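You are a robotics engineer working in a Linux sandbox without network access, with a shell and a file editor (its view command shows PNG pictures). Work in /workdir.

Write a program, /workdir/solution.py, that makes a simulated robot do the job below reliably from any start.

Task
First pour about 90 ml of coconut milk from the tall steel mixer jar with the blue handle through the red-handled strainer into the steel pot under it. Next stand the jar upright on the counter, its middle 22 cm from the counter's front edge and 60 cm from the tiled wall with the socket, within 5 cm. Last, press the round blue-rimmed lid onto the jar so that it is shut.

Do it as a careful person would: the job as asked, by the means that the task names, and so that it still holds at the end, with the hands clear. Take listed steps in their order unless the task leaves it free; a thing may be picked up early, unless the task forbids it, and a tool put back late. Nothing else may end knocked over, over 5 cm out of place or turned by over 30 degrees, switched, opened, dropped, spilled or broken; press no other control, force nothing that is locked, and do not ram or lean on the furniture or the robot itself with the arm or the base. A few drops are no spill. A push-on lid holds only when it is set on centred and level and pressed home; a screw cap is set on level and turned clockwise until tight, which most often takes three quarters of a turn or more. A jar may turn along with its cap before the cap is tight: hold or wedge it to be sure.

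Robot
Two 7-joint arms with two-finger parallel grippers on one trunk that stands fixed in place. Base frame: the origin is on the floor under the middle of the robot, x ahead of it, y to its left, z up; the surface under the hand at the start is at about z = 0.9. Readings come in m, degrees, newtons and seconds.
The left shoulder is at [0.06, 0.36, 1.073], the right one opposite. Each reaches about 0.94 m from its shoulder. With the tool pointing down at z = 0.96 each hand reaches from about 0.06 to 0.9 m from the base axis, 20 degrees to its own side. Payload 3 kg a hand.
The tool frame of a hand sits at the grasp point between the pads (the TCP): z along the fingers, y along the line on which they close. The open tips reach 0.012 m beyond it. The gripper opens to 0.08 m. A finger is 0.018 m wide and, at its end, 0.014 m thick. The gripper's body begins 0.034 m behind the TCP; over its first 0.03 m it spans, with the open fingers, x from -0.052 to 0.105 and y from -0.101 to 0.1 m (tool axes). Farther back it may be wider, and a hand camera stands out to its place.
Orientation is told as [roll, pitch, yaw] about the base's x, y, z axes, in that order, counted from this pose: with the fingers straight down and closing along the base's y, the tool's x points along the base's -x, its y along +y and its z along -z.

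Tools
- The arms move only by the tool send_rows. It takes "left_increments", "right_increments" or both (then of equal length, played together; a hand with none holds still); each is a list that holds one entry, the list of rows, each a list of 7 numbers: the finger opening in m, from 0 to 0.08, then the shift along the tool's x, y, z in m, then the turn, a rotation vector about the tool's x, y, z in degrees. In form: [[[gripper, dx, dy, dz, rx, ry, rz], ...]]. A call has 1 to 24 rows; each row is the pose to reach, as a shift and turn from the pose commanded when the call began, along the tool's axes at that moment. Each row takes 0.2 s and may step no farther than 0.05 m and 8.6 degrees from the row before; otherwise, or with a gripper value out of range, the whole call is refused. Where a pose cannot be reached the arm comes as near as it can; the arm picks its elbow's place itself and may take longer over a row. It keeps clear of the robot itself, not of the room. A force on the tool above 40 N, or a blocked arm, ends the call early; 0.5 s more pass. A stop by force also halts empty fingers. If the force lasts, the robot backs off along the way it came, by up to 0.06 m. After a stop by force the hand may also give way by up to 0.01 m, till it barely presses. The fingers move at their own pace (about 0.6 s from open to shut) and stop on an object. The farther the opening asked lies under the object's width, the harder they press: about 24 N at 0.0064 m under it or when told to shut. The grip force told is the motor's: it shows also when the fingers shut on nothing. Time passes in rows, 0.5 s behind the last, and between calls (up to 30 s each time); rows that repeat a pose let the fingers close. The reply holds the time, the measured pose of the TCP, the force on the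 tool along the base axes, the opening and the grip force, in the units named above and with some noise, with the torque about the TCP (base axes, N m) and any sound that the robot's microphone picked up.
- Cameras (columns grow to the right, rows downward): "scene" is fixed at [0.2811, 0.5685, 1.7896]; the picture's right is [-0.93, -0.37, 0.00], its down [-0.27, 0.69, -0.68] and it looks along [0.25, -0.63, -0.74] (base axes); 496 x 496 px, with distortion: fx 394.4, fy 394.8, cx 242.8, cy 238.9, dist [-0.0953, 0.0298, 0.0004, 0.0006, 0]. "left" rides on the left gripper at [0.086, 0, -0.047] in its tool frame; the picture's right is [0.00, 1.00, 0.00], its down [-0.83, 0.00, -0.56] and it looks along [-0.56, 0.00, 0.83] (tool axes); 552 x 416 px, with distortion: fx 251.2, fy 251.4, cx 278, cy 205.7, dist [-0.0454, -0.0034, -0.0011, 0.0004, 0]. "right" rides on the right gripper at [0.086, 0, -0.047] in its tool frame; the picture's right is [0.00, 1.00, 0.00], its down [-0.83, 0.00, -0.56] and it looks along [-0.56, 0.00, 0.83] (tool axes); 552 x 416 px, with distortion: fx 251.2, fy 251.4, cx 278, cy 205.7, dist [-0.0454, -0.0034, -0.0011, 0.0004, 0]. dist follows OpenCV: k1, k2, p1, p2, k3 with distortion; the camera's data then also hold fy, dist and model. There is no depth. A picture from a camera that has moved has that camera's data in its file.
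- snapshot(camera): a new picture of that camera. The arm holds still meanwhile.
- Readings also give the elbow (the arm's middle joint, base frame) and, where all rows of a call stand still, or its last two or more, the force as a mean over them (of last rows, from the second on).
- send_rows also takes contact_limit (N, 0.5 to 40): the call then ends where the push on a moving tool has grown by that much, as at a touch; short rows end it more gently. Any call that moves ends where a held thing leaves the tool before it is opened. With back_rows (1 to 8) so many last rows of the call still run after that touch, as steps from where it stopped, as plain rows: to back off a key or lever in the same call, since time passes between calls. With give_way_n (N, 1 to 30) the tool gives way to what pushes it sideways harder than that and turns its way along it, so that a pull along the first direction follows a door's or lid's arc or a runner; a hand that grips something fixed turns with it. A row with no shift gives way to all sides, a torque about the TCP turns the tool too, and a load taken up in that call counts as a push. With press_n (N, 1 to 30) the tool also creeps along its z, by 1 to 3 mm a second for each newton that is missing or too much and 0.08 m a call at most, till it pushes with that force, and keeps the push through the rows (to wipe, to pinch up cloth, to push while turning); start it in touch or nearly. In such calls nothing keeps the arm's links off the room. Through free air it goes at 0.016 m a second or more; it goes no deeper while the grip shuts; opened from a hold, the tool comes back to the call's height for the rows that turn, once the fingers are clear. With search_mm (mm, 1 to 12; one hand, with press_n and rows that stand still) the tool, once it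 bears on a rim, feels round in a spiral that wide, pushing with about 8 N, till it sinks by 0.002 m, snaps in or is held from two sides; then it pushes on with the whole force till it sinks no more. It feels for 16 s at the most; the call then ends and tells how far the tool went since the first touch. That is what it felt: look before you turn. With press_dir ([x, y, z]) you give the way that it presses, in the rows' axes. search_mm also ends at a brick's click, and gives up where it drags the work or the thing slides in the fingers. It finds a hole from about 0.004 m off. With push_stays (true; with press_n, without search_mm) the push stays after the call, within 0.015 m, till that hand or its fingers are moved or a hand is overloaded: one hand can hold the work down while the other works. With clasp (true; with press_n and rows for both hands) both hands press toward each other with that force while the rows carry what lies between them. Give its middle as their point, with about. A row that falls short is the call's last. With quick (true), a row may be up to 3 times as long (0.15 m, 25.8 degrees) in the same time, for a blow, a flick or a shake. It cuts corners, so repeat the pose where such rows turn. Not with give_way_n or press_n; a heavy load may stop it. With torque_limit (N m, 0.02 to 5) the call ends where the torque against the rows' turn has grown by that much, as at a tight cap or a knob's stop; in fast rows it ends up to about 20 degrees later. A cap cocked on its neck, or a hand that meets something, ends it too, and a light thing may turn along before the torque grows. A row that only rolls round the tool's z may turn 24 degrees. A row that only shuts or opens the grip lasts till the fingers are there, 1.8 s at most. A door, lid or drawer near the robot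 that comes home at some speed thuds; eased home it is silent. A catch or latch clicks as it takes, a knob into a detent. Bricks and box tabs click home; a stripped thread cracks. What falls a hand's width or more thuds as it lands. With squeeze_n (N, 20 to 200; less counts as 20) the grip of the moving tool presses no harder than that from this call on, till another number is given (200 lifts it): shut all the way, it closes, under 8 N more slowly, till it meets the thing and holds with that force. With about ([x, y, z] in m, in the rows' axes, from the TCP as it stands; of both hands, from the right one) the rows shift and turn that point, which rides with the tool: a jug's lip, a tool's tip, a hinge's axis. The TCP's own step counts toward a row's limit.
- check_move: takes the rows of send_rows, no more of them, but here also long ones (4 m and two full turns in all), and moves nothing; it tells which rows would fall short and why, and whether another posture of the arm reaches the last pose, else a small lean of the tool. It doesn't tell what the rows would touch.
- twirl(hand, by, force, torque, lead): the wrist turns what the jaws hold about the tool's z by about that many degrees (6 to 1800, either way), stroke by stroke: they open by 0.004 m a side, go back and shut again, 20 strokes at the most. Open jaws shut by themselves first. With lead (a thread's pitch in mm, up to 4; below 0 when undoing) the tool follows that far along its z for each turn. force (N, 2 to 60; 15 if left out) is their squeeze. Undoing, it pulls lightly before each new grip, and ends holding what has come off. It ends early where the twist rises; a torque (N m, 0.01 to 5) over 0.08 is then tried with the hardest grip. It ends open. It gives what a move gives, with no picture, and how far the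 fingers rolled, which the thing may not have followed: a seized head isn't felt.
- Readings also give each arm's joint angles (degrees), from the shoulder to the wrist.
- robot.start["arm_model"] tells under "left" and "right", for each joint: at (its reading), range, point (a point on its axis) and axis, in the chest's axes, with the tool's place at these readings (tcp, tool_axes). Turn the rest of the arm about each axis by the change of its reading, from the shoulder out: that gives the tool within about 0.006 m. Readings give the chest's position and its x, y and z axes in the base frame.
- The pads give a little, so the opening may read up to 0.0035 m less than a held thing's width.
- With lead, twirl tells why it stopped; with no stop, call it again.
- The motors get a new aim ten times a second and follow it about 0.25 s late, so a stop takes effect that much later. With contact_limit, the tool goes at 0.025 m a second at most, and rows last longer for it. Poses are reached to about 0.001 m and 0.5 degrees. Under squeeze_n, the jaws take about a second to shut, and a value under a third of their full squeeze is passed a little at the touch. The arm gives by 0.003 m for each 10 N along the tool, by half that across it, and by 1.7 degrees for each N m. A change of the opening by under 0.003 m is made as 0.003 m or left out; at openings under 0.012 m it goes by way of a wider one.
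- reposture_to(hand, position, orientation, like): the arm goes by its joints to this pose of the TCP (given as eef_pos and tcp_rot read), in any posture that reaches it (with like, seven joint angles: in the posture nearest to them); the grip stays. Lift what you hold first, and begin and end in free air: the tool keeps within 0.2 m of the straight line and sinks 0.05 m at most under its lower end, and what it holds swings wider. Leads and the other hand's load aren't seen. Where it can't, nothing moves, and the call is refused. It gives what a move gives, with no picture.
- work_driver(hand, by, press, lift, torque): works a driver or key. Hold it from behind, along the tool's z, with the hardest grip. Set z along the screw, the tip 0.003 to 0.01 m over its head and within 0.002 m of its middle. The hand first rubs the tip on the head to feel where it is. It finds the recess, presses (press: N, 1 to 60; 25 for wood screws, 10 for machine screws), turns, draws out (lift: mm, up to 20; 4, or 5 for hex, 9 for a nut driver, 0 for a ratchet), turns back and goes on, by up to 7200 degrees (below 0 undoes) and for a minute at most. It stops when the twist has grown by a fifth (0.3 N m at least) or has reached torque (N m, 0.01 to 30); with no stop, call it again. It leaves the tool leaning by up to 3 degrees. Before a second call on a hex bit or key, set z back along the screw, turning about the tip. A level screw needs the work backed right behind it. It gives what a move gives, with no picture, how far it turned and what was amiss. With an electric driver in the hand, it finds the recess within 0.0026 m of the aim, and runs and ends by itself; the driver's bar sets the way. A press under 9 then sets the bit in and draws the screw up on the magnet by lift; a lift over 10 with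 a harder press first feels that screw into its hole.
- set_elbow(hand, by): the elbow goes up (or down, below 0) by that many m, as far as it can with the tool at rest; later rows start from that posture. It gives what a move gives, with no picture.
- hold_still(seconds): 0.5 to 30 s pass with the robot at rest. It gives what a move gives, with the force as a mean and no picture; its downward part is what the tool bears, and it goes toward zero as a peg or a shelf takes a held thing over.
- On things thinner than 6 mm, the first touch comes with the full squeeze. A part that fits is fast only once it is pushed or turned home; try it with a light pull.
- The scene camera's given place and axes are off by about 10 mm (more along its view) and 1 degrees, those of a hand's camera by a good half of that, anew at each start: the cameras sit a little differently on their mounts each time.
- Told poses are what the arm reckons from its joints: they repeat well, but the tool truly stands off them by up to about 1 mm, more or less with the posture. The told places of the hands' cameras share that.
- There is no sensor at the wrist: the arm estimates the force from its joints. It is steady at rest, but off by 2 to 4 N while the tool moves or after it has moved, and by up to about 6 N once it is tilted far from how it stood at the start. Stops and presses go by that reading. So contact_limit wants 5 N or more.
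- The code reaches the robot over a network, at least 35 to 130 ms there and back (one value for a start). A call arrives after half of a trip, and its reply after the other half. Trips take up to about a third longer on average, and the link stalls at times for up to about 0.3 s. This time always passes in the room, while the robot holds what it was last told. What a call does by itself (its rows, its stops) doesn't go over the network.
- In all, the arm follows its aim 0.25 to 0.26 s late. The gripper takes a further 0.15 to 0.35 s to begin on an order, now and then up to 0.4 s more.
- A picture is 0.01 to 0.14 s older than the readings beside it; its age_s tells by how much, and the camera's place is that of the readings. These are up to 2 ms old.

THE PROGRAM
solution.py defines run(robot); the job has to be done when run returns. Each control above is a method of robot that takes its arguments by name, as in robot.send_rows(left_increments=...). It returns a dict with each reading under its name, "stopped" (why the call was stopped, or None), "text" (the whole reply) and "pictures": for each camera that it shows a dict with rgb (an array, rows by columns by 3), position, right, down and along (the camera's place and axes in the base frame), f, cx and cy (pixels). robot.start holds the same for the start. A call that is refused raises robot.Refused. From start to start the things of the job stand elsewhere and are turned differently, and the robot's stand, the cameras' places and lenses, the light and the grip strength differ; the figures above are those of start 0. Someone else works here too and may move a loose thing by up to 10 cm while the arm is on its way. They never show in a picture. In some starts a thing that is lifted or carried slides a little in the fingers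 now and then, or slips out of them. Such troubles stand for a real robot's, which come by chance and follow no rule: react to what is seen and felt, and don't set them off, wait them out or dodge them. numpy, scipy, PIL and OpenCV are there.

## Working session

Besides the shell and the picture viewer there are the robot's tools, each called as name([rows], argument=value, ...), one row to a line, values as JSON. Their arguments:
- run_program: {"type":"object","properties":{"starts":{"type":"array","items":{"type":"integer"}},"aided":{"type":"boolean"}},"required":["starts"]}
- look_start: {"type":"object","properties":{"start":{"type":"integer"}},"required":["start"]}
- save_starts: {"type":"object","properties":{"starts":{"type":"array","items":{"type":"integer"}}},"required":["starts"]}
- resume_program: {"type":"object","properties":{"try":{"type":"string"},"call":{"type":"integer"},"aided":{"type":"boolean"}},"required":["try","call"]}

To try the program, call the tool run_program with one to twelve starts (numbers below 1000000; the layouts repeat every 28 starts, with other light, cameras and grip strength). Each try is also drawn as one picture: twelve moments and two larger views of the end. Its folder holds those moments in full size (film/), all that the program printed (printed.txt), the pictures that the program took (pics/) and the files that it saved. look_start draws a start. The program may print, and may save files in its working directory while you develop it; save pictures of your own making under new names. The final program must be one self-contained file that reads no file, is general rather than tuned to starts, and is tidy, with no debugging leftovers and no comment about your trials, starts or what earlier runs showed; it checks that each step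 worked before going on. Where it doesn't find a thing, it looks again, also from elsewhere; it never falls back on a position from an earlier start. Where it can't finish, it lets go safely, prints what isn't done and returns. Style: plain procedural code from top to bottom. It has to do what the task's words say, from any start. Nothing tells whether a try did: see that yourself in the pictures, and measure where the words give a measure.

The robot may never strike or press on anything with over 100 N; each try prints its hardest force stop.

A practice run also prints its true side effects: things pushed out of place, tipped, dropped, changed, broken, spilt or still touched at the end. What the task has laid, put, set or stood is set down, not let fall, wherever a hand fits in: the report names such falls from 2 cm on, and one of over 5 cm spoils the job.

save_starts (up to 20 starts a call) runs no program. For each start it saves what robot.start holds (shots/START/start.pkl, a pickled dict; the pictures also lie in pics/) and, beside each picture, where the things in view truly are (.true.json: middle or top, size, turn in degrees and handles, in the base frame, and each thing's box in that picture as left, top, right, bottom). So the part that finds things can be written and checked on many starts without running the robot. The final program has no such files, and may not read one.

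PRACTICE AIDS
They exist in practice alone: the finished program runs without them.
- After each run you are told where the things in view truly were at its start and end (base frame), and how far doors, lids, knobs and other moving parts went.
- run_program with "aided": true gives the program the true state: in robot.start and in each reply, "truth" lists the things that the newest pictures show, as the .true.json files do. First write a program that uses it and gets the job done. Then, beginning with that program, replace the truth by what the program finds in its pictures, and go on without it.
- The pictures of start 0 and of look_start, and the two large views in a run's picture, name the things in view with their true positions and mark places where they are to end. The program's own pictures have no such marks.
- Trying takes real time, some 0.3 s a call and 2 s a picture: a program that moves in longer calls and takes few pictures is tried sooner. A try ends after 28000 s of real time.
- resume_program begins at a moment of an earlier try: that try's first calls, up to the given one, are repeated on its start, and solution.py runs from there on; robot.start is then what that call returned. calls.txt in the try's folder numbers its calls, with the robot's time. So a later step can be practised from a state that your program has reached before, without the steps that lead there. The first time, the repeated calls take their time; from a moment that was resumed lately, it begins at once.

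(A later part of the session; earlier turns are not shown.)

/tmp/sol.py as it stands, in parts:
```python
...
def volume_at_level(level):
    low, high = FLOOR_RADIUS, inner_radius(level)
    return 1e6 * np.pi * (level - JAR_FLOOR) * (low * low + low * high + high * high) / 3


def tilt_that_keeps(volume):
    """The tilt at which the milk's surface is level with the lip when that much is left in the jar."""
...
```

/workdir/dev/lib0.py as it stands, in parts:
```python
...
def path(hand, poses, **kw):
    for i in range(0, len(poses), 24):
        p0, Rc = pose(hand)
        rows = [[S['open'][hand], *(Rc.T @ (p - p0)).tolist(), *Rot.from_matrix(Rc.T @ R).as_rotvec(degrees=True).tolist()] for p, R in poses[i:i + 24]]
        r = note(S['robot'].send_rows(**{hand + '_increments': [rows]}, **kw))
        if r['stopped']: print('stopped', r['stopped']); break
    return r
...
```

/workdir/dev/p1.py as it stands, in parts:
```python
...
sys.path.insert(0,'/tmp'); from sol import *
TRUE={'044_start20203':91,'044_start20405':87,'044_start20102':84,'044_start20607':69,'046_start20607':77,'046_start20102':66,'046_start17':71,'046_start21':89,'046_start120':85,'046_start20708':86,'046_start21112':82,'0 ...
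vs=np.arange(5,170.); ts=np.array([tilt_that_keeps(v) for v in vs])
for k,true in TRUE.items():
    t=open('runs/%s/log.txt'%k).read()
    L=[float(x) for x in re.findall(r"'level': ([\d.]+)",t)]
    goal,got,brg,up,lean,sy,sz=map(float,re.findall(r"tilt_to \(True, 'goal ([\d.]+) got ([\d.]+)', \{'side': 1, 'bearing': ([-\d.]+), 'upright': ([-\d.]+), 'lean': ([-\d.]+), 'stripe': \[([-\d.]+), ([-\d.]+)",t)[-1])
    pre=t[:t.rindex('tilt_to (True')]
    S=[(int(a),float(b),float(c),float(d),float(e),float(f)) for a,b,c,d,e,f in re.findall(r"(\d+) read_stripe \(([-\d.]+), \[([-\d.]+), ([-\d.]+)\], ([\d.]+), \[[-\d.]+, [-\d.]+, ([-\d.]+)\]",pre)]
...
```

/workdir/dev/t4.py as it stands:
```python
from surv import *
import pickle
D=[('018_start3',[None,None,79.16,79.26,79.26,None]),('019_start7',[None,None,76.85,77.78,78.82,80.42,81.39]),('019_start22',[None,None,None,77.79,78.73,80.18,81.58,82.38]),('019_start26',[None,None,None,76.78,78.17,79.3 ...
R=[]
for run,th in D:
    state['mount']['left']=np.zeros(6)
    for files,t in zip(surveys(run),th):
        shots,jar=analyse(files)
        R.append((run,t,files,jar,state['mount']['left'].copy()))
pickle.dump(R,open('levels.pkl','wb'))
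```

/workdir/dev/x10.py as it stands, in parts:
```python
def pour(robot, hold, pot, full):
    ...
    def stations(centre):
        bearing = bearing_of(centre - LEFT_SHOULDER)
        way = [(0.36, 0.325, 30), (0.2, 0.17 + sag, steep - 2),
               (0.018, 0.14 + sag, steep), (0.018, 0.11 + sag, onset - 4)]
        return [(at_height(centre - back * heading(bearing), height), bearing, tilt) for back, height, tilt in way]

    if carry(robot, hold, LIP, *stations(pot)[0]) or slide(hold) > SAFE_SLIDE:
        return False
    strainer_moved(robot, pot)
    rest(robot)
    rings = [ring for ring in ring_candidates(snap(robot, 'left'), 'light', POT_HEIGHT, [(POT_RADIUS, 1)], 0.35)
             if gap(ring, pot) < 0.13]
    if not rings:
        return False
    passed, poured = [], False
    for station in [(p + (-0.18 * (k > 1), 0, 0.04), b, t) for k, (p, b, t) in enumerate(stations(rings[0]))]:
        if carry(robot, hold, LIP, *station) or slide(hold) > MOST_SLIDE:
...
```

run_program(starts=[17,120,20607], aided=true)

```text
start 17: the program ran to its end; ended at 164 s after 126 calls; force stops 0; side effects: spilled 60 ml or g; something was spilt; picture: runs/047_start17/film.png
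truly, at the start (base frame, m): mixer jar middle [0.425, -0.023, 1.008], turned -115.0 degrees; steel pot middle [0.813, 0.161, 0.95], turned -90.0 degrees; black granite counter top [0.7, 0.1, 0.9], turned -90.0 degrees; steel tumbler middle [0.644, -0.287, 0.953], turned -90.0 degrees; jar safety pin middle [0.892, -0.17, 1.079], slid to -0.0 (shut 0.0, open 0.004); mixer speed dial middle [0.824, -0.156, 0.989], turned to -0.0 degrees (shut 0.0, open 105.0); mixer coupler middle [0.928, -0.202, 1.084], turned to -0.0 degrees (shut 0.0, open 360.0); peeled garlic clove middle [0.53, -0.431, 0.908]; garlic bowl middle [0.52, -0.43, 0.912], turned -90.0 degrees; peeled garlic clove middle [0.51, -0.428, 0.908]; mixer cord middle [0.797, -0.323, 0.918]; mixer jar lid middle [0.36, 0.2, 0.925], turned -90.0 degrees; mixer reset button middle [0.89, -0.096, 0.986], slid to -0.0 (shut 0.0, open 0.003); mixer grinder middle [0.928, -0.202, 1.0], turned -132.0 degrees
truly, at the end (base frame, m): mixer jar middle [0.438, -0.086, 1.008], turned 40.0 degrees; steel pot middle [0.813, 0.161, 0.95], turned -90.0 degrees; black granite counter top [0.7, 0.1, 0.9], turned -90.0 degrees; mixer plug middle [0.56, -0.673, 1.11], turned 180.0 degrees; peeled garlic clove middle [0.51, -0.428, 0.908]; garlic bowl middle [0.52, -0.43, 0.912], turned -90.0 degrees; peeled garlic clove middle [0.53, -0.431, 0.908]; mixer jar lid middle [0.36, 0.2, 0.925], turned -90.0 degrees; steel tumbler middle [0.644, -0.287, 0.953], turned -90.0 degrees; strainer middle [0.747, 0.106, 0.976], turned -139.0 degrees; chilli paste bowl middle [0.535, 0.297, 0.918], turned -90.0 degrees
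truly, parts that move: jar safety pin slides from 0 (shut) to 4 (open) mm: -0 at the start, -0 to -0 on the way, -0 at the end; mixer speed dial turns from 0 (shut) to 105 (open) degrees: -0 at the start, -0 to -0 on the way, -0 at the end; mixer coupler turns from 0 (shut) to 360 (open) degrees: -0 at the start, -0 to -0 on the way, -0 at the end; mixer reset button slides from 0 (shut) to 3 (open) mm: -0 at the start, -0 to -0 on the way, -0 at the end; socket switch turns from -8 (shut) to 8 (open) degrees: 8 at the start, 8 to 8 on the way, 8 at the end
Not done: standing the jar at its place, shutting the jar (measurement only).

start 120: the program ran to its end; ended at 159 s after 123 calls; force stops 0; side effects: spilled 92 ml or g; something was spilt; picture: runs/047_start120/film.png
truly, at the start (base frame, m): mixer jar middle [0.413, 0.06, 1.008], turned -17.0 degrees; steel pot middle [0.813, 0.211, 0.95], turned -90.0 degrees; black granite counter top [0.7, 0.15, 0.9], turned -90.0 degrees; square bowl middle [0.641, 0.367, 0.932], turned -79.0 degrees; chilli paste bowl middle [0.535, 0.347, 0.918], turned -90.0 degrees; square plate middle [0.596, 0.406, 0.908], turned -85.0 degrees; strainer middle [0.747, 0.156, 0.976], turned -139.0 degrees; steel tumbler middle [0.644, -0.237, 0.953], turned -90.0 degrees
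truly, at the end (base frame, m): mixer jar middle [0.442, -0.024, 1.008], turned 40.0 degrees; steel pot middle [0.813, 0.211, 0.95], turned -90.0 degrees; black granite counter top [0.7, 0.15, 0.9], turned -90.0 degrees; socket switch middle [0.482, -0.63, 1.109], turned to 8.0 degrees (shut -8.0, open 8.0); peeled garlic clove middle [0.51, -0.378, 0.908]; garlic bowl middle [0.52, -0.38, 0.912], turned -90.0 degrees; mixer plug middle [0.56, -0.623, 1.11], turned 180.0 degrees; peeled garlic clove middle [0.53, -0.381, 0.908]; mixer jar lid middle [0.36, 0.25, 0.925], turned -90.0 degrees; top right counter unit drawer middle [0.453, -0.395, 0.779], slid to 0.0 (shut 0.0, open 0.475); steel tumbler middle [0.644, -0.237, 0.953], turned -90.0 degrees; strainer middle [0.747, 0.156, 0.976], turned -139.0 degrees; chilli paste bowl middle [0.535, 0.347, 0.918], turned -90.0 degrees
truly, parts that move: socket switch turns from -8 (shut) to 8 (open) degrees: 8 at the start, 8 to 8 on the way, 8 at the end; mixer speed dial turns from 0 (shut) to 105 (open) degrees: -0 at the start, -0 to -0 on the way, -0 at the end; mixer reset button slides from 0 (shut) to 3 (open) mm: -0 at the start, -0 to -0 on the way, -0 at the end; top right counter unit drawer slides from 0 (shut) to 475 (open) mm: 0 at the start, 0 to 0 on the way, 0 at the end
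Not done: standing the jar at its place, shutting the jar (measurement only).

start 20607: the program ran to its end; ended at 158 s after 124 calls; force stops 0; side effects: spilled 91 ml or g; something was spilt; picture: runs/047_start20607/film.png
truly, at the start (base frame, m): mixer jar middle [0.397, -0.049, 1.008], turned -62.0 degrees; steel pot middle [0.813, 0.161, 0.95], turned -90.0 degrees; black granite counter top [0.7, 0.1, 0.9], turned -90.0 degrees; chilli paste bowl middle [0.535, 0.297, 0.918], turned -90.0 degrees; mixer jar lid middle [0.36, 0.2, 0.925], turned -90.0 degrees; square bowl middle [0.641, 0.317, 0.932], turned -78.0 degrees; square plate middle [0.596, 0.356, 0.908], turned -85.0 degrees; strainer middle [0.747, 0.106, 0.976], turned -139.0 degrees
truly, at the end (base frame, m): mixer jar middle [0.44, -0.095, 1.008], turned 40.0 degrees; steel pot middle [0.813, 0.161, 0.95], turned -90.0 degrees; black granite counter top [0.7, 0.1, 0.9], turned -90.0 degrees; mixer plug middle [0.56, -0.673, 1.11], turned -180.0 degrees; peeled garlic clove middle [0.51, -0.428, 0.908]; garlic bowl middle [0.52, -0.43, 0.912], turned -90.0 degrees; peeled garlic clove middle [0.53, -0.431, 0.908]; mixer jar lid middle [0.36, 0.2, 0.925], turned -90.0 degrees; steel tumbler middle [0.644, -0.287, 0.953], turned -90.0 degrees; strainer middle [0.747, 0.106, 0.976], turned -139.0 degrees; mixer speed dial middle [0.824, -0.156, 0.989], turned to -0.0 degrees (shut 0.0, open 105.0)
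truly, parts that move: socket switch turns from -8 (shut) to 8 (open) degrees: 8 at the start, 8 to 8 on the way, 8 at the end; mixer speed dial turns from 0 (shut) to 105 (open) degrees: -0 at the start, -0 to -0 on the way, -0 at the end; mixer reset button slides from 0 (shut) to 3 (open) mm: -0 at the start, -0 to -0 on the way, -0 at the end
Not done: standing the jar at its place, shutting the jar (measurement only).
```

```bash
cd /workdir && cat > dev/p2.py <<'EOF'
import sys,json,re,glob,numpy as np
for k in sys.argv[1:]:
  for d in sorted(glob.glob('runs/%s*'%k)):
    t=open(d+'/log.txt').read()
    print(d, re.findall(r"'level': ([\d.]+)",t), re.findall(r"goal [\d.]+ got [\d.]+",t), re.findall(r"'upright': ([-\d.]+)",t)[-1:])
    for l in t.split('\n'):
        if l.startswith('TRUE'):
            r=json.loads(l[5:]); j=r['jar']
            if not j: print('  no jar',r['t'],r['est']); continue
            c=np.array(j['centre']); h=np.array(j['handles'][0])-c
            f=j['foot_top_z']
            print('  t%4.0f est %6.2f lean %5.2f rot %s | tilt %s yaw %s  top-foot %.0f  htilt %.2f c-tcp %s'%(r['t'],r['est'],r['lean'],r['rot'],j.get('tilt'),j.get('yaw'),1000*(f[1]-f[0]),np.degrees(np.arctan2(h[2],np.hypot(*h[:2]))),np.round(1000*(c-r['pos']))))
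EOF
python dev/p2.py 047
```

```text
runs/047_start120 ['0.0598', '0.05126'] ['goal 80.78 got 80.71'] ['-0.015']
  t  64 est   3.36 lean  2.75 rot [0.6, 0.3, -106.4] | tilt 3 yaw -16.0  top-foot 227  htilt 23.58 c-tcp [-61.  19. -82.]
  t  66 est   1.43 lean  4.52 rot [-3.1, -0.2, -106.9] | tilt 1 yaw -17.0  top-foot 221  htilt 20.78 c-tcp [-64.  19. -79.]
  t  70 est  29.86 lean  4.56 rot [25.3, 0.2, -101.1] | tilt 30 yaw -11.0  top-foot 284  htilt 49.70 c-tcp [ -20.    4. -102.]
  t  73 est  30.03 lean  4.43 rot [25.6, 0.2, -101.2] | tilt 30 yaw -11.0  top-foot 285  htilt 50.17 c-tcp [ -19.    4. -102.]
  t  76 est  65.84 lean  3.93 rot [61.9, -0.3, -100.7] | tilt 66 yaw -10.0  top-foot 265  htilt 86.27 c-tcp [ 43.  -9. -95.]
  t  78 est  70.26 lean  3.76 rot [66.5, 0.2, -100.8] | tilt 70 yaw -12.0  top-foot 256  htilt 89.38 c-tcp [ 51. -11. -91.]
  t  80 est  72.37 lean  3.57 rot [68.8, -0.1, -101.1] | tilt 72 yaw -11.0  top-foot 250  htilt 87.46 c-tcp [ 54. -11. -89.]
  t  81 est  72.37 lean  3.57 rot [68.8, -0.1, -101.1] | tilt 72 yaw -11.0  top-foot 250  htilt 87.54 c-tcp [ 54. -11. -89.]
  t  85 est  75.48 lean  3.58 rot [71.9, -0.3, -101.1] | tilt 75 yaw -10.0  top-foot 243  htilt 84.28 c-tcp [ 58. -12. -85.]
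  t  88 est  78.31 lean  3.61 rot [74.7, -0.2, -100.9] | tilt 78 yaw -10.0  top-foot 234  htilt 81.66 c-tcp [ 62. -13. -82.]
  t  92 est  80.12 lean  3.62 rot [76.5, -0.1, -101.2] | tilt 80 yaw -11.0  top-foot 228  htilt 79.73 c-tcp [ 65. -14. -81.]
  t  94 est  80.50 lean  3.60 rot [76.9, -0.3, -101.1] | tilt 80 yaw -9.0  top-foot 227  htilt 79.25 c-tcp [ 66. -14. -80.]
  t  96 est  80.61 lean  3.61 rot [77.0, -0.1, -101.1] | tilt 81 yaw -11.0  top-foot 227  htilt 79.26 c-tcp [ 66. -13. -80.]
  t 101 est  80.61 lean  3.61 rot [77.0, -0.1, -101.1] | tilt 81 yaw -11.0  top-foot 227  htilt 79.26 c-tcp [ 66. -13. -80.]
  t 106 est  80.71 lean  3.61 rot [77.1, -0.1, -101.1] | tilt 81 yaw -11.0  top-foot 227  htilt 79.86 c-tcp [ 65. -13. -80.]
  t 111 est  80.71 lean  3.61 rot [77.1, -0.1, -101.1] | tilt 81 yaw -11.0  top-foot 227  htilt 79.86 c-tcp [ 65. -13. -80.]
  t 113 est  72.69 lean  3.49 rot [69.2, 0.0, -100.9] | tilt 73 yaw -11.0  top-foot 249  htilt 86.92 c-tcp [ 55. -11. -89.]
  t 117 est  69.25 lean  3.45 rot [65.8, 0.0, -101.3] | tilt 69 yaw -11.0  top-foot 258  htilt 89.38 c-tcp [ 49. -10. -91.]
  t 119 est  67.74 lean  3.44 rot [64.3, 0.0, -101.0] | tilt 68 yaw -11.0  top-foot 261  htilt 88.03 c-tcp [ 47.  -9. -92.]
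  t 123 est  29.64 lean  3.44 rot [26.2, 0.1, -100.9] | tilt 30 yaw -11.0  top-foot 284  htilt 49.70 c-tcp [ -19.    4. -102.]
  t 128 est   0.27 lean  3.68 rot [-3.5, 0.2, -50.0] | tilt 1 yaw 40.0  top-foot 217  htilt 20.13 c-tcp [-54. -44. -79.]
  t 131 est   0.21 lean  3.65 rot [-3.7, -0.2, -49.8] | tilt 0 yaw 40.0  top-foot 216  htilt 20.13 c-tcp [-53. -45. -79.]
  t 133 est   0.19 lean  3.64 rot [-3.8, -0.1, -49.9] | tilt 1 yaw 40.0  top-foot 218  htilt 19.55 c-tcp [-53. -44. -79.]
runs/047_start17 ['0.05982', '0.05407'] ['goal 80.77 got 80.77'] ['-0.266']
  t  67 est   3.10 lean  2.70 rot [0.4, -0.1, 155.4] | tilt 3 yaw -115.0  top-foot 225  htilt 22.85 c-tcp [ 27.  58. -82.]
  t  69 est   0.87 lean  3.76 rot [-2.9, 0.1, 155.9] | tilt 1 yaw -115.0  top-foot 219  htilt 20.92 c-tcp [ 28.  61. -80.]
  t  75 est  30.40 lean  4.40 rot [26.0, -0.1, -104.8] | tilt 30 yaw -15.0  top-foot 286  htilt 49.59 c-tcp [ -18.    7. -105.]
  t  78 est  30.13 lean  4.33 rot [25.8, -0.2, -104.8] | tilt 30 yaw -15.0  top-foot 286  htilt 50.18 c-tcp [ -17.    7. -105.]
  t  81 est  66.41 lean  3.91 rot [62.5, 0.1, -104.7] | tilt 66 yaw -16.0  top-foot 266  htilt 85.87 c-tcp [ 46. -11. -95.]
  t  84 est  69.71 lean  3.81 rot [65.9, 0.0, -104.7] | tilt 69 yaw -15.0  top-foot 259  htilt 89.38 c-tcp [ 52. -11. -94.]
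  t  85 est  72.21 lean  3.61 rot [68.6, -0.1, -104.6] | tilt 72 yaw -16.0  top-foot 254  htilt 88.05 c-tcp [ 55. -12. -91.]
  t  86 est  72.21 lean  3.61 rot [68.6, -0.1, -104.6] | tilt 72 yaw -16.0  top-foot 254  htilt 88.15 c-tcp [ 55. -12. -91.]
  t  91 est  75.58 lean  3.58 rot [72.0, 0.0, -104.7] | tilt 75 yaw -16.0  top-foot 245  htilt 85.08 c-tcp [ 60. -13. -88.]
  t  94 est  78.27 lean  3.57 rot [74.7, -0.1, -104.6] | tilt 78 yaw -16.0  top-foot 237  htilt 81.93 c-tcp [ 64. -14. -84.]
  t  97 est  80.23 lean  3.53 rot [76.7, -0.1, -104.6] | tilt 80 yaw -16.0  top-foot 231  htilt 80.46 c-tcp [ 67. -16. -82.]
  t 100 est  80.22 lean  3.52 rot [76.7, -0.1, -104.6] | tilt 80 yaw -16.0  top-foot 230  htilt 80.46 c-tcp [ 67. -16. -82.]
  t 102 est  80.80 lean  3.50 rot [77.3, 0.1, -104.6] | tilt 80 yaw -18.0  top-foot 230  htilt 79.26 c-tcp [ 68. -15. -81.]
  t 106 est  80.79 lean  3.49 rot [77.3, 0.1, -104.6] | tilt 80 yaw -18.0  top-foot 230  htilt 79.26 c-tcp [ 68. -15. -81.]
  t 111 est  80.78 lean  3.48 rot [77.3, 0.1, -104.6] | tilt 80 yaw -18.0  top-foot 230  htilt 79.26 c-tcp [ 68. -15. -81.]
  t 116 est  80.77 lean  3.47 rot [77.3, 0.1, -104.6] | tilt 80 yaw -18.0  top-foot 230  htilt 79.26 c-tcp [ 68. -15. -81.]
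  t 118 est  72.50 lean  3.40 rot [69.1, -0.2, -104.7] | tilt 72 yaw -15.0  top-foot 253  htilt 88.05 c-tcp [ 55. -11. -91.]
  t 121 est  69.34 lean  3.34 rot [66.0, -0.1, -104.4] | tilt 69 yaw -15.0  top-foot 261  htilt 88.62 c-tcp [ 51. -10. -94.]
  t 123 est  67.43 lean  3.33 rot [64.1, -0.1, -105.1] | tilt 67 yaw -16.0  top-foot 265  htilt 86.92 c-tcp [ 48. -10. -95.]
  t 126 est  29.75 lean  2.75 rot [27.0, 0.2, -104.6] | tilt 29 yaw -15.0  top-foot 287  htilt 49.59 c-tcp [ -16.    8. -109.]
  t 134 est   2.38 lean  5.28 rot [-2.9, 0.0, -50.0] | tilt 2 yaw 40.0  top-foot 224  htilt 22.31 c-tcp [ -51.  -40. -101.]
  t 136 est   0.21 lean  5.25 rot [-5.2, -0.2, -49.7] | tilt 1 yaw 40.0  top-foot 218  htilt 20.13 c-tcp [-54. -44. -98.]
  t 139 est   0.22 lean  5.21 rot [-5.4, -0.1, -49.7] | tilt 1 yaw 40.0  top-foot 219  htilt 20.13 c-tcp [-54. -44. -98.]
runs/047_start20607 ['0.06031', '0.05173'] ['goal 80.48 got 80.61'] ['-0.429']
  t  66 est   1.85 lean  1.55 rot [0.3, 0.0, -152.0] | tilt 2 yaw -62.0  top-foot 222  htilt 22.17 c-tcp [-30.  57. -80.]
  t  67 est   0.86 lean  2.76 rot [-1.9, -0.1, -151.5] | tilt 1 yaw -62.0  top-foot 219  htilt 20.91 c-tcp [-32.  58. -79.]
  t  72 est  29.95 lean  2.85 rot [27.1, 0.2, -105.6] | tilt 30 yaw -16.0  top-foot 284  htilt 50.05 c-tcp [ -18.    6. -101.]
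  t  74 est  30.11 lean  2.71 rot [27.4, -0.2, -104.6] | tilt 30 yaw -15.0  top-foot 284  htilt 50.70 c-tcp [ -19.    4. -102.]
  t  78 est  66.75 lean  2.65 rot [64.1, -0.2, -104.6] | tilt 67 yaw -15.0  top-foot 263  htilt 87.43 c-tcp [ 45. -13. -92.]
  t  80 est  69.32 lean  2.62 rot [66.7, -0.1, -104.8] | tilt 70 yaw -16.0  top-foot 257  htilt 90.00 c-tcp [ 49. -14. -90.]
  t  81 est  72.18 lean  2.58 rot [69.6, 0.2, -104.8] | tilt 72 yaw -17.0  top-foot 251  htilt 87.46 c-tcp [ 53. -14. -88.]
  t  82 est  72.28 lean  2.58 rot [69.7, 0.2, -104.8] | tilt 72 yaw -17.0  top-foot 251  htilt 87.54 c-tcp [ 53. -14. -88.]
  t  86 est  75.32 lean  2.62 rot [72.7, 0.2, -104.6] | tilt 75 yaw -17.0  top-foot 243  htilt 84.34 c-tcp [ 58. -15. -85.]
  t  90 est  78.35 lean  2.65 rot [75.7, 0.4, -104.7] | tilt 78 yaw -19.0  top-foot 235  htilt 81.15 c-tcp [ 63. -16. -82.]
  t  92 est  80.06 lean  2.66 rot [77.4, 0.3, -104.7] | tilt 80 yaw -19.0  top-foot 230  htilt 79.73 c-tcp [ 64. -17. -80.]
  t  94 est  80.05 lean  2.64 rot [77.4, 0.3, -104.7] | tilt 80 yaw -19.0  top-foot 230  htilt 79.73 c-tcp [ 64. -17. -80.]
  t  96 est  80.64 lean  2.64 rot [78.0, 0.4, -104.7] | tilt 81 yaw -20.0  top-foot 228  htilt 79.14 c-tcp [ 65. -17. -79.]
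  t 101 est  80.63 lean  2.63 rot [78.0, 0.4, -104.7] | tilt 81 yaw -20.0  top-foot 228  htilt 79.14 c-tcp [ 65. -17. -79.]
  t 106 est  80.63 lean  2.62 rot [78.0, 0.4, -104.7] | tilt 81 yaw -20.0  top-foot 228  htilt 79.14 c-tcp [ 65. -17. -79.]
  t 110 est  80.61 lean  2.61 rot [78.0, 0.4, -104.7] | tilt 81 yaw -20.0  top-foot 228  htilt 79.14 c-tcp [ 65. -17. -79.]
  t 112 est  72.53 lean  2.53 rot [70.0, -0.3, -104.9] | tilt 73 yaw -16.0  top-foot 250  htilt 87.46 c-tcp [ 54. -15. -88.]
  t 116 est  69.59 lean  2.49 rot [67.1, -0.3, -104.8] | tilt 70 yaw -15.0  top-foot 256  htilt 89.38 c-tcp [ 48. -13. -90.]
  t 117 est  67.00 lean  2.50 rot [64.5, 0.0, -105.0] | tilt 67 yaw -16.0  top-foot 262  htilt 87.46 c-tcp [ 45. -12. -93.]
  t 121 est  30.22 lean  2.52 rot [27.7, 0.1, -104.8] | tilt 30 yaw -15.0  top-foot 284  htilt 50.70 c-tcp [ -19.    4. -102.]
  t 128 est   0.31 lean  2.83 rot [-2.6, -0.2, -49.8] | tilt 1 yaw 40.0  top-foot 217  htilt 20.13 c-tcp [-51. -44. -79.]
  t 130 est   0.13 lean  2.71 rot [-2.8, -0.1, -50.3] | tilt 0 yaw 39.0  top-foot 217  htilt 19.96 c-tcp [-52. -44. -78.]
  t 133 est   0.34 lean  2.73 rot [-3.0, 0.2, -49.9] | tilt 0 yaw 40.0  top-foot 216  htilt 19.55 c-tcp [-51. -44. -78.]
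```

```bash
cd /workdir && cat > dev/p3.py <<'EOF'
import re,sys,numpy as np
sys.path.insert(0,'/tmp'); from sol import *
TRUE={'044_start20203':91,'044_start20405':87,'044_start20102':84,'044_start20607':69,'046_start20607':77,'046_start20102':66,'046_start17':71,'046_start21':89,'046_start120':85,'046_start20708':86,'046_start21112':82,'046_start21011':85,'046_start20910':86,'046_start111':86,
'047_start17':60,'047_start120':92,'047_start20607':91}
vs=np.arange(5,170.); ts=np.array([tilt_that_keeps(v) for v in vs])
for k,true in TRUE.items():
    t=open('runs/%s/log.txt'%k).read()
    L=[float(x) for x in re.findall(r"'level': ([\d.]+)",t)]
    goal,got,brg,up,lean,sy,sz=map(float,re.findall(r"tilt_to \(True, 'goal ([\d.]+) got ([\d.]+)', \{'side': 1, 'bearing': ([-\d.]+), 'upright': ([-\d.]+), 'lean': ([-\d.]+), 'stripe': \[([-\d.]+), ([-\d.]+)",t)[-1])
    pre=t[:t.rindex('tilt_to (True')]; pre=pre[pre.rindex('strainer_moved'):]
    S=[(int(a),float(b)-up+float(f),float(p)) for a,b,c,d,e,p,f in re.findall(r"(\d+) read_stripe \(([-\d.]+), \[([-\d.]+), ([-\d.]+)\], ([\d.]+), \[[-\d.]+, ([-\d.]+), ([-\d.]+)\]",pre)]
    model=volume_at_level(L[0])-np.interp(got,ts[::-1],vs[::-1])
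    print('%-15s true %d err %+3.0f |'%(k,true,true-model),' '.join('%d:%.2f'%(a-S[0][0],b) for a,b,p in S), 'pitch',S[-1][2])
EOF
python dev/p3.py; grep -n "heard\|sound" runs/047_start17/log.txt | head; sed -n 60,100p runs/047_start17/calls.txt | cut -c1-200
```

```text
044_start20203  true 91 err  -3 | 0:72.72 4:76.11 8:79.18 11:80.35 13:81.04 15:80.98 17:81.64 21:81.62 26:81.61 31:81.59 pitch 0.3
044_start20405  true 87 err  -1 | 0:73.45 3:76.44 7:79.45 10:81.40 13:82.29 17:82.28 22:82.28 26:82.27 pitch -0.1
044_start20102  true 84 err -10 | 0:71.69 4:75.10 7:77.72 11:79.66 13:80.05 15:80.06 17:80.53 21:80.54 26:80.53 31:80.53 pitch -0.2
044_start20607  true 69 err -18 | 0:71.91 4:75.04 8:77.86 11:79.97 13:79.97 15:79.96 17:80.06 22:80.05 26:80.12 31:80.12 pitch 0.0
046_start20607  true 77 err -12 | 0:71.97 5:75.40 8:78.34 11:79.52 13:80.12 18:80.11 23:80.09 27:80.09 pitch 0.0
046_start20102  true 66 err -21 | 0:71.98 4:74.67 8:77.80 11:79.34 14:80.23 18:80.21 23:80.19 28:80.19 pitch 0.1
046_start17     true 71 err -16 | 0:68.94 4:71.84 8:75.07 12:77.94 15:79.93 17:80.23 19:80.33 24:80.33 28:80.32 33:80.33 pitch 0.0
046_start21     true 89 err  -6 | 0:72.75 4:75.36 8:78.58 10:79.68 12:80.18 14:80.78 19:80.75 24:80.76 29:80.76 pitch -0.1
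046_start120    true 85 err  -2 | 0:71.91 4:75.02 8:78.22 11:79.93 13:80.34 18:80.34 22:80.33 27:80.33 pitch 0.0
046_start20708  true 86 err  -1 | 0:72.45 5:75.48 9:78.50 12:80.01 14:80.59 18:80.60 23:80.60 28:80.60 pitch 0.2
046_start21112  true 82 err -13 | 0:72.84 4:75.83 8:78.67 11:80.79 13:80.85 15:81.50 20:81.48 24:81.49 29:81.46 pitch -0.1
046_start21011  true 85 err  -6 | 0:72.71 4:76.11 8:79.04 12:80.63 14:81.71 19:81.70 24:81.71 28:81.70 pitch 0.1
046_start20910  true 86 err  -2 | 0:73.75 4:76.58 8:79.58 12:81.18 14:81.80 19:81.79 24:81.76 28:81.75 pitch 0.0
046_start111    true 86 err  -2 | 0:73.18 4:76.18 8:79.08 12:81.26 14:82.16 19:82.16 24:82.15 28:82.14 pitch -0.1
047_start17     true 60 err -35 | 0:72.21 5:75.58 8:78.27 11:80.23 14:80.22 16:80.81 20:80.79 25:80.78 30:80.77 pitch 0.1
047_start120    true 92 err  -2 | 0:72.38 4:75.48 7:78.31 11:80.11 13:80.51 15:80.61 20:80.61 25:80.70 30:80.70 pitch -0.1
047_start20607  true 91 err  -7 | 0:72.29 4:75.32 8:78.36 10:80.06 12:80.05 14:80.64 19:80.63 24:80.63 28:80.61 pitch 0.4
60 78.1 s snapshot
61 81.4 s send_rows
62 81.5 s snapshot
63 83.5 s send_rows
64 83.6 s snapshot
65 84.8 s send_rows
66 84.8 s snapshot
67 85.0 s snapshot
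68 86.1 s hold_still
69 86.2 s snapshot
70 89.5 s send_rows
71 90.6 s hold_still
72 90.7 s snapshot
73 93.3 s send_rows
74 94.4 s hold_still
75 94.5 s snapshot
76 96.3 s send_rows
77 97.3 s hold_still
78 97.4 s snapshot
79 98.5 s send_rows
80 99.5 s hold_still
81 99.6 s snapshot
82 100.6 s send_rows
83 101.7 s hold_still
84 101.8 s snapshot
85 106.4 s hold_still
86 106.5 s snapshot
87 111.1 s hold_still
88 111.2 s snapshot
89 115.8 s hold_still
90 115.9 s snapshot
91 117.7 s send_rows
92 117.8 s snapshot
93 120.4 s hold_still
94 121.4 s send_rows
95 121.5 s snapshot
96 122.7 s send_rows
97 122.8 s snapshot
98 126.3 s send_rows
99 126.5 s snapshot
100 132.0 s send_rows
```

```bash
cd /workdir && cat dev/x9.py; for d in runs/045*; do echo $d; grep -o "'level': [0-9.]*" $d/log.txt | tr '\n' ' '; grep "tilt_to" $d/log.txt | cut -c1-60; done; cat dev/m18.py; cat dev/lev.py | head -40
```

```text
def pour(robot, hold, pot, full):
    """Carry the jar to the pot, pour, and bring it back out. False if the pour wasn't completed."""
    onset = tilt_that_keeps(full)
    steep = min(onset - 7, 70)
    sag = JAR_HEIGHT * np.cos(np.radians(steep + 4))

    def stations(centre):
        bearing = bearing_of(centre - LEFT_SHOULDER)
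        way = [(0.36, 0.325, 30), (0.2, 0.17 + sag, steep - 2),
               (0.018, 0.14 + sag, steep), (0.018, 0.11 + sag, onset - 4)]
        return [(at_height(centre - back * heading(bearing), height), bearing, tilt) for back, height, tilt in way]

    if carry(robot, hold, LIP, *stations(pot)[0]) or slide(hold) > SAFE_SLIDE:
        return False
    strainer_moved(robot, pot)
    rest(robot)
    rings = [ring for ring in ring_candidates(snap(robot, 'left'), 'light', POT_HEIGHT, [(POT_RADIUS, 1)], 0.35)
             if gap(ring, pot) < 0.13]
    if not rings:
        return False
    passed, poured = [], False
    for station in [(p + (-0.18 * (k > 1), 0, 0.04), b, t) for k, (p, b, t) in enumerate(stations(rings[0]))]:
        if carry(robot, hold, LIP, *station) or slide(hold) > MOST_SLIDE:
            break
        passed.append(station)
    else:
        poured = not strainer_moved(robot, pot) and tilt_to(robot, hold, 87.0)
        carry(robot, hold, LIP, *passed.pop(), turn=2)
        rest(robot, 2.0)
    for station in reversed(passed):
        carry(robot, hold, LIP, *station)
    return poured


def stand_jar(robot, jar, goal):
    raise Trouble('measurement only')
def shift_jar(robot, jar, goal, on_the_way=None, inner=shift_jar):
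    def way(hold):
        on_the_way(hold)
        if state.get('tilted'):
            put_jar(robot, hold, goal, HANDLE_AT_GOAL)
            raise Trouble('measurement only')
    return inner(robot, jar, goal, way)
def tilt_to(robot, hold, goal, inner=tilt_to):
    state['tilted'] = True
    return inner(robot, hold, goal)
runs/045_start17
'level': 0.05959 runs/045_start20102
'level': 0.05999 runs/045_start20405
'level': 0.057 155 tilt_to (False, 'goal 87.00 got 86.91', {'side': 1, 'bea
runs/045_start20607
'level': 0.06024 152 tilt_to (False, 'goal 87.00 got 86.54', {'side': 1, 'bea
runs/045_start20708
'level': 0.05911 164 tilt_to (False, 'goal 87.00 got 86.25', {'side': 1, 'bea
runs/045_start21112
'level': 0.05886 163 tilt_to (False, 'goal 87.00 got 85.95', {'side': 1, 'bea
import sys; sys.path.insert(0,'/workdir/dev')
from m1 import *
from multiprocessing import Pool
def one(run):
    state['mount']={'left':np.zeros(6)}; row=[]
    for s in sets(run):
        pics=[load(f) for f in s]
        g=guess(pics)+0.01*heading(bearing_of(LEFT_SHOULDER-guess(pics))+30)
        j=measure_jar([make_shot(p,state['mount']['left'],True) for p in pics],g)
        row.append(j['level'] if j else np.nan)
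    # steepest tilt, from the hand camera's poses
    tilts=[np.degrees(np.arccos(-(np.array([d['right'],d['down'],d['along']]).T@[0,-0.5601,0.8284])[2])) for d in (json.load(open(f)) for f in glob.glob(run+'/pics/*_left.json'))]
    return run[5:],np.round(np.array(row)*1000,1).tolist(),'before %.0f after %.0f gone %.0f'%(volume_at_level(row[0]),volume_at_level(row[-1]),volume_at_level(row[0])-volume_at_level(row[-1])),'tool tilt %.1f'%max(tilts)
if __name__=='__main__':
    with Pool(2) as P:
        for r in P.map(one,sorted(glob.glob('runs/%s_*'%sys.argv[1]))): print(*r)
from t4 import *
def rim_refine(sh,c):
    rays=edge_rays(sh,'grey',c,RIM_R+RIM_BEAD,0.0025)
    fit=least_squares(lambda v: ring_misses(sh,rays,c+v,RIM_R,RIM_BEAD),np.zeros(3),loss='cauchy',f_scale=0.0002,x_scale=0.001)
    return fit.x
def level(shots,c,z0=0.955,r0=0.058,verbose=True,sign=-1,blur=0.0006):
    offs=[rim_refine(sh,c) for sh in shots]
    v=np.array([z0,r0,0,0])
    for width in (0.005,0.003,0.002):
        views=[(sh,edge_rays(sh,'grey',np.r_[c[:2],v[0]]+o,v[1],width,sign,blur),o) for sh,o in zip(shots,offs)]
        def f(v): return np.concatenate([ring_misses(sh,ry,np.r_[c[:2],v[0]]+o+sh['axes']@[v[2],v[3],0],v[1]) for sh,ry,o in views])
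        fit=least_squares(f,v,loss='cauchy',f_scale=0.0003,x_scale=0.001); v=fit.x
    if verbose: print('     level',1000*(v[0]-0.9),'r',1000*v[1],1000*v[2:],'res %.2f'%(1000*np.median(abs(fit.fun))))
    return v,fit.fun
if __name__=='__main__':
  ims=[]
  for n,s in enumerate((3,19,14,12)):
    L,T=log(f'012_start{s}'); J=np.r_[axis(T['mixer jar']),RIM_Z]
    shots=[L[t] for t in L if t.startswith('jar')]
    c,res=calib(shots,J)
    for idx in ((0,1),(6,7),(0,1,2,3),(6,7,8,9),(0,1,2,3,6,7,8,9)):
        v,res=level([shots[i] for i in idx],c)
    ims.append(panel([1000*res],yr=(-1.5,1.5),h=170))
    row=[]
    for sh in [shots[i] for i in (0,1,9)]:
        P=np.r_[c[:2],v[0]]+rim_refine(sh,c)+np.arange(0.05,0.066,0.0001)[:,None,None]*heading(np.arange(0,360,0.72))[None]
        o=np.nan_to_num(sample(sh,'grey',P)); o=np.log(o+5); o=o-o.mean(0); o=(128+o*500).clip(0,255)
        row.append(np.dstack([o]*3).astype(np.uint8))
    ims.append(np.hstack(row))
  out(ims)
```

```bash
cd /workdir && cat dev/core.py dev/job.py dev/job2.py dev/x9.py dev/debug.py > solution.py
```

```text
(no output)
```

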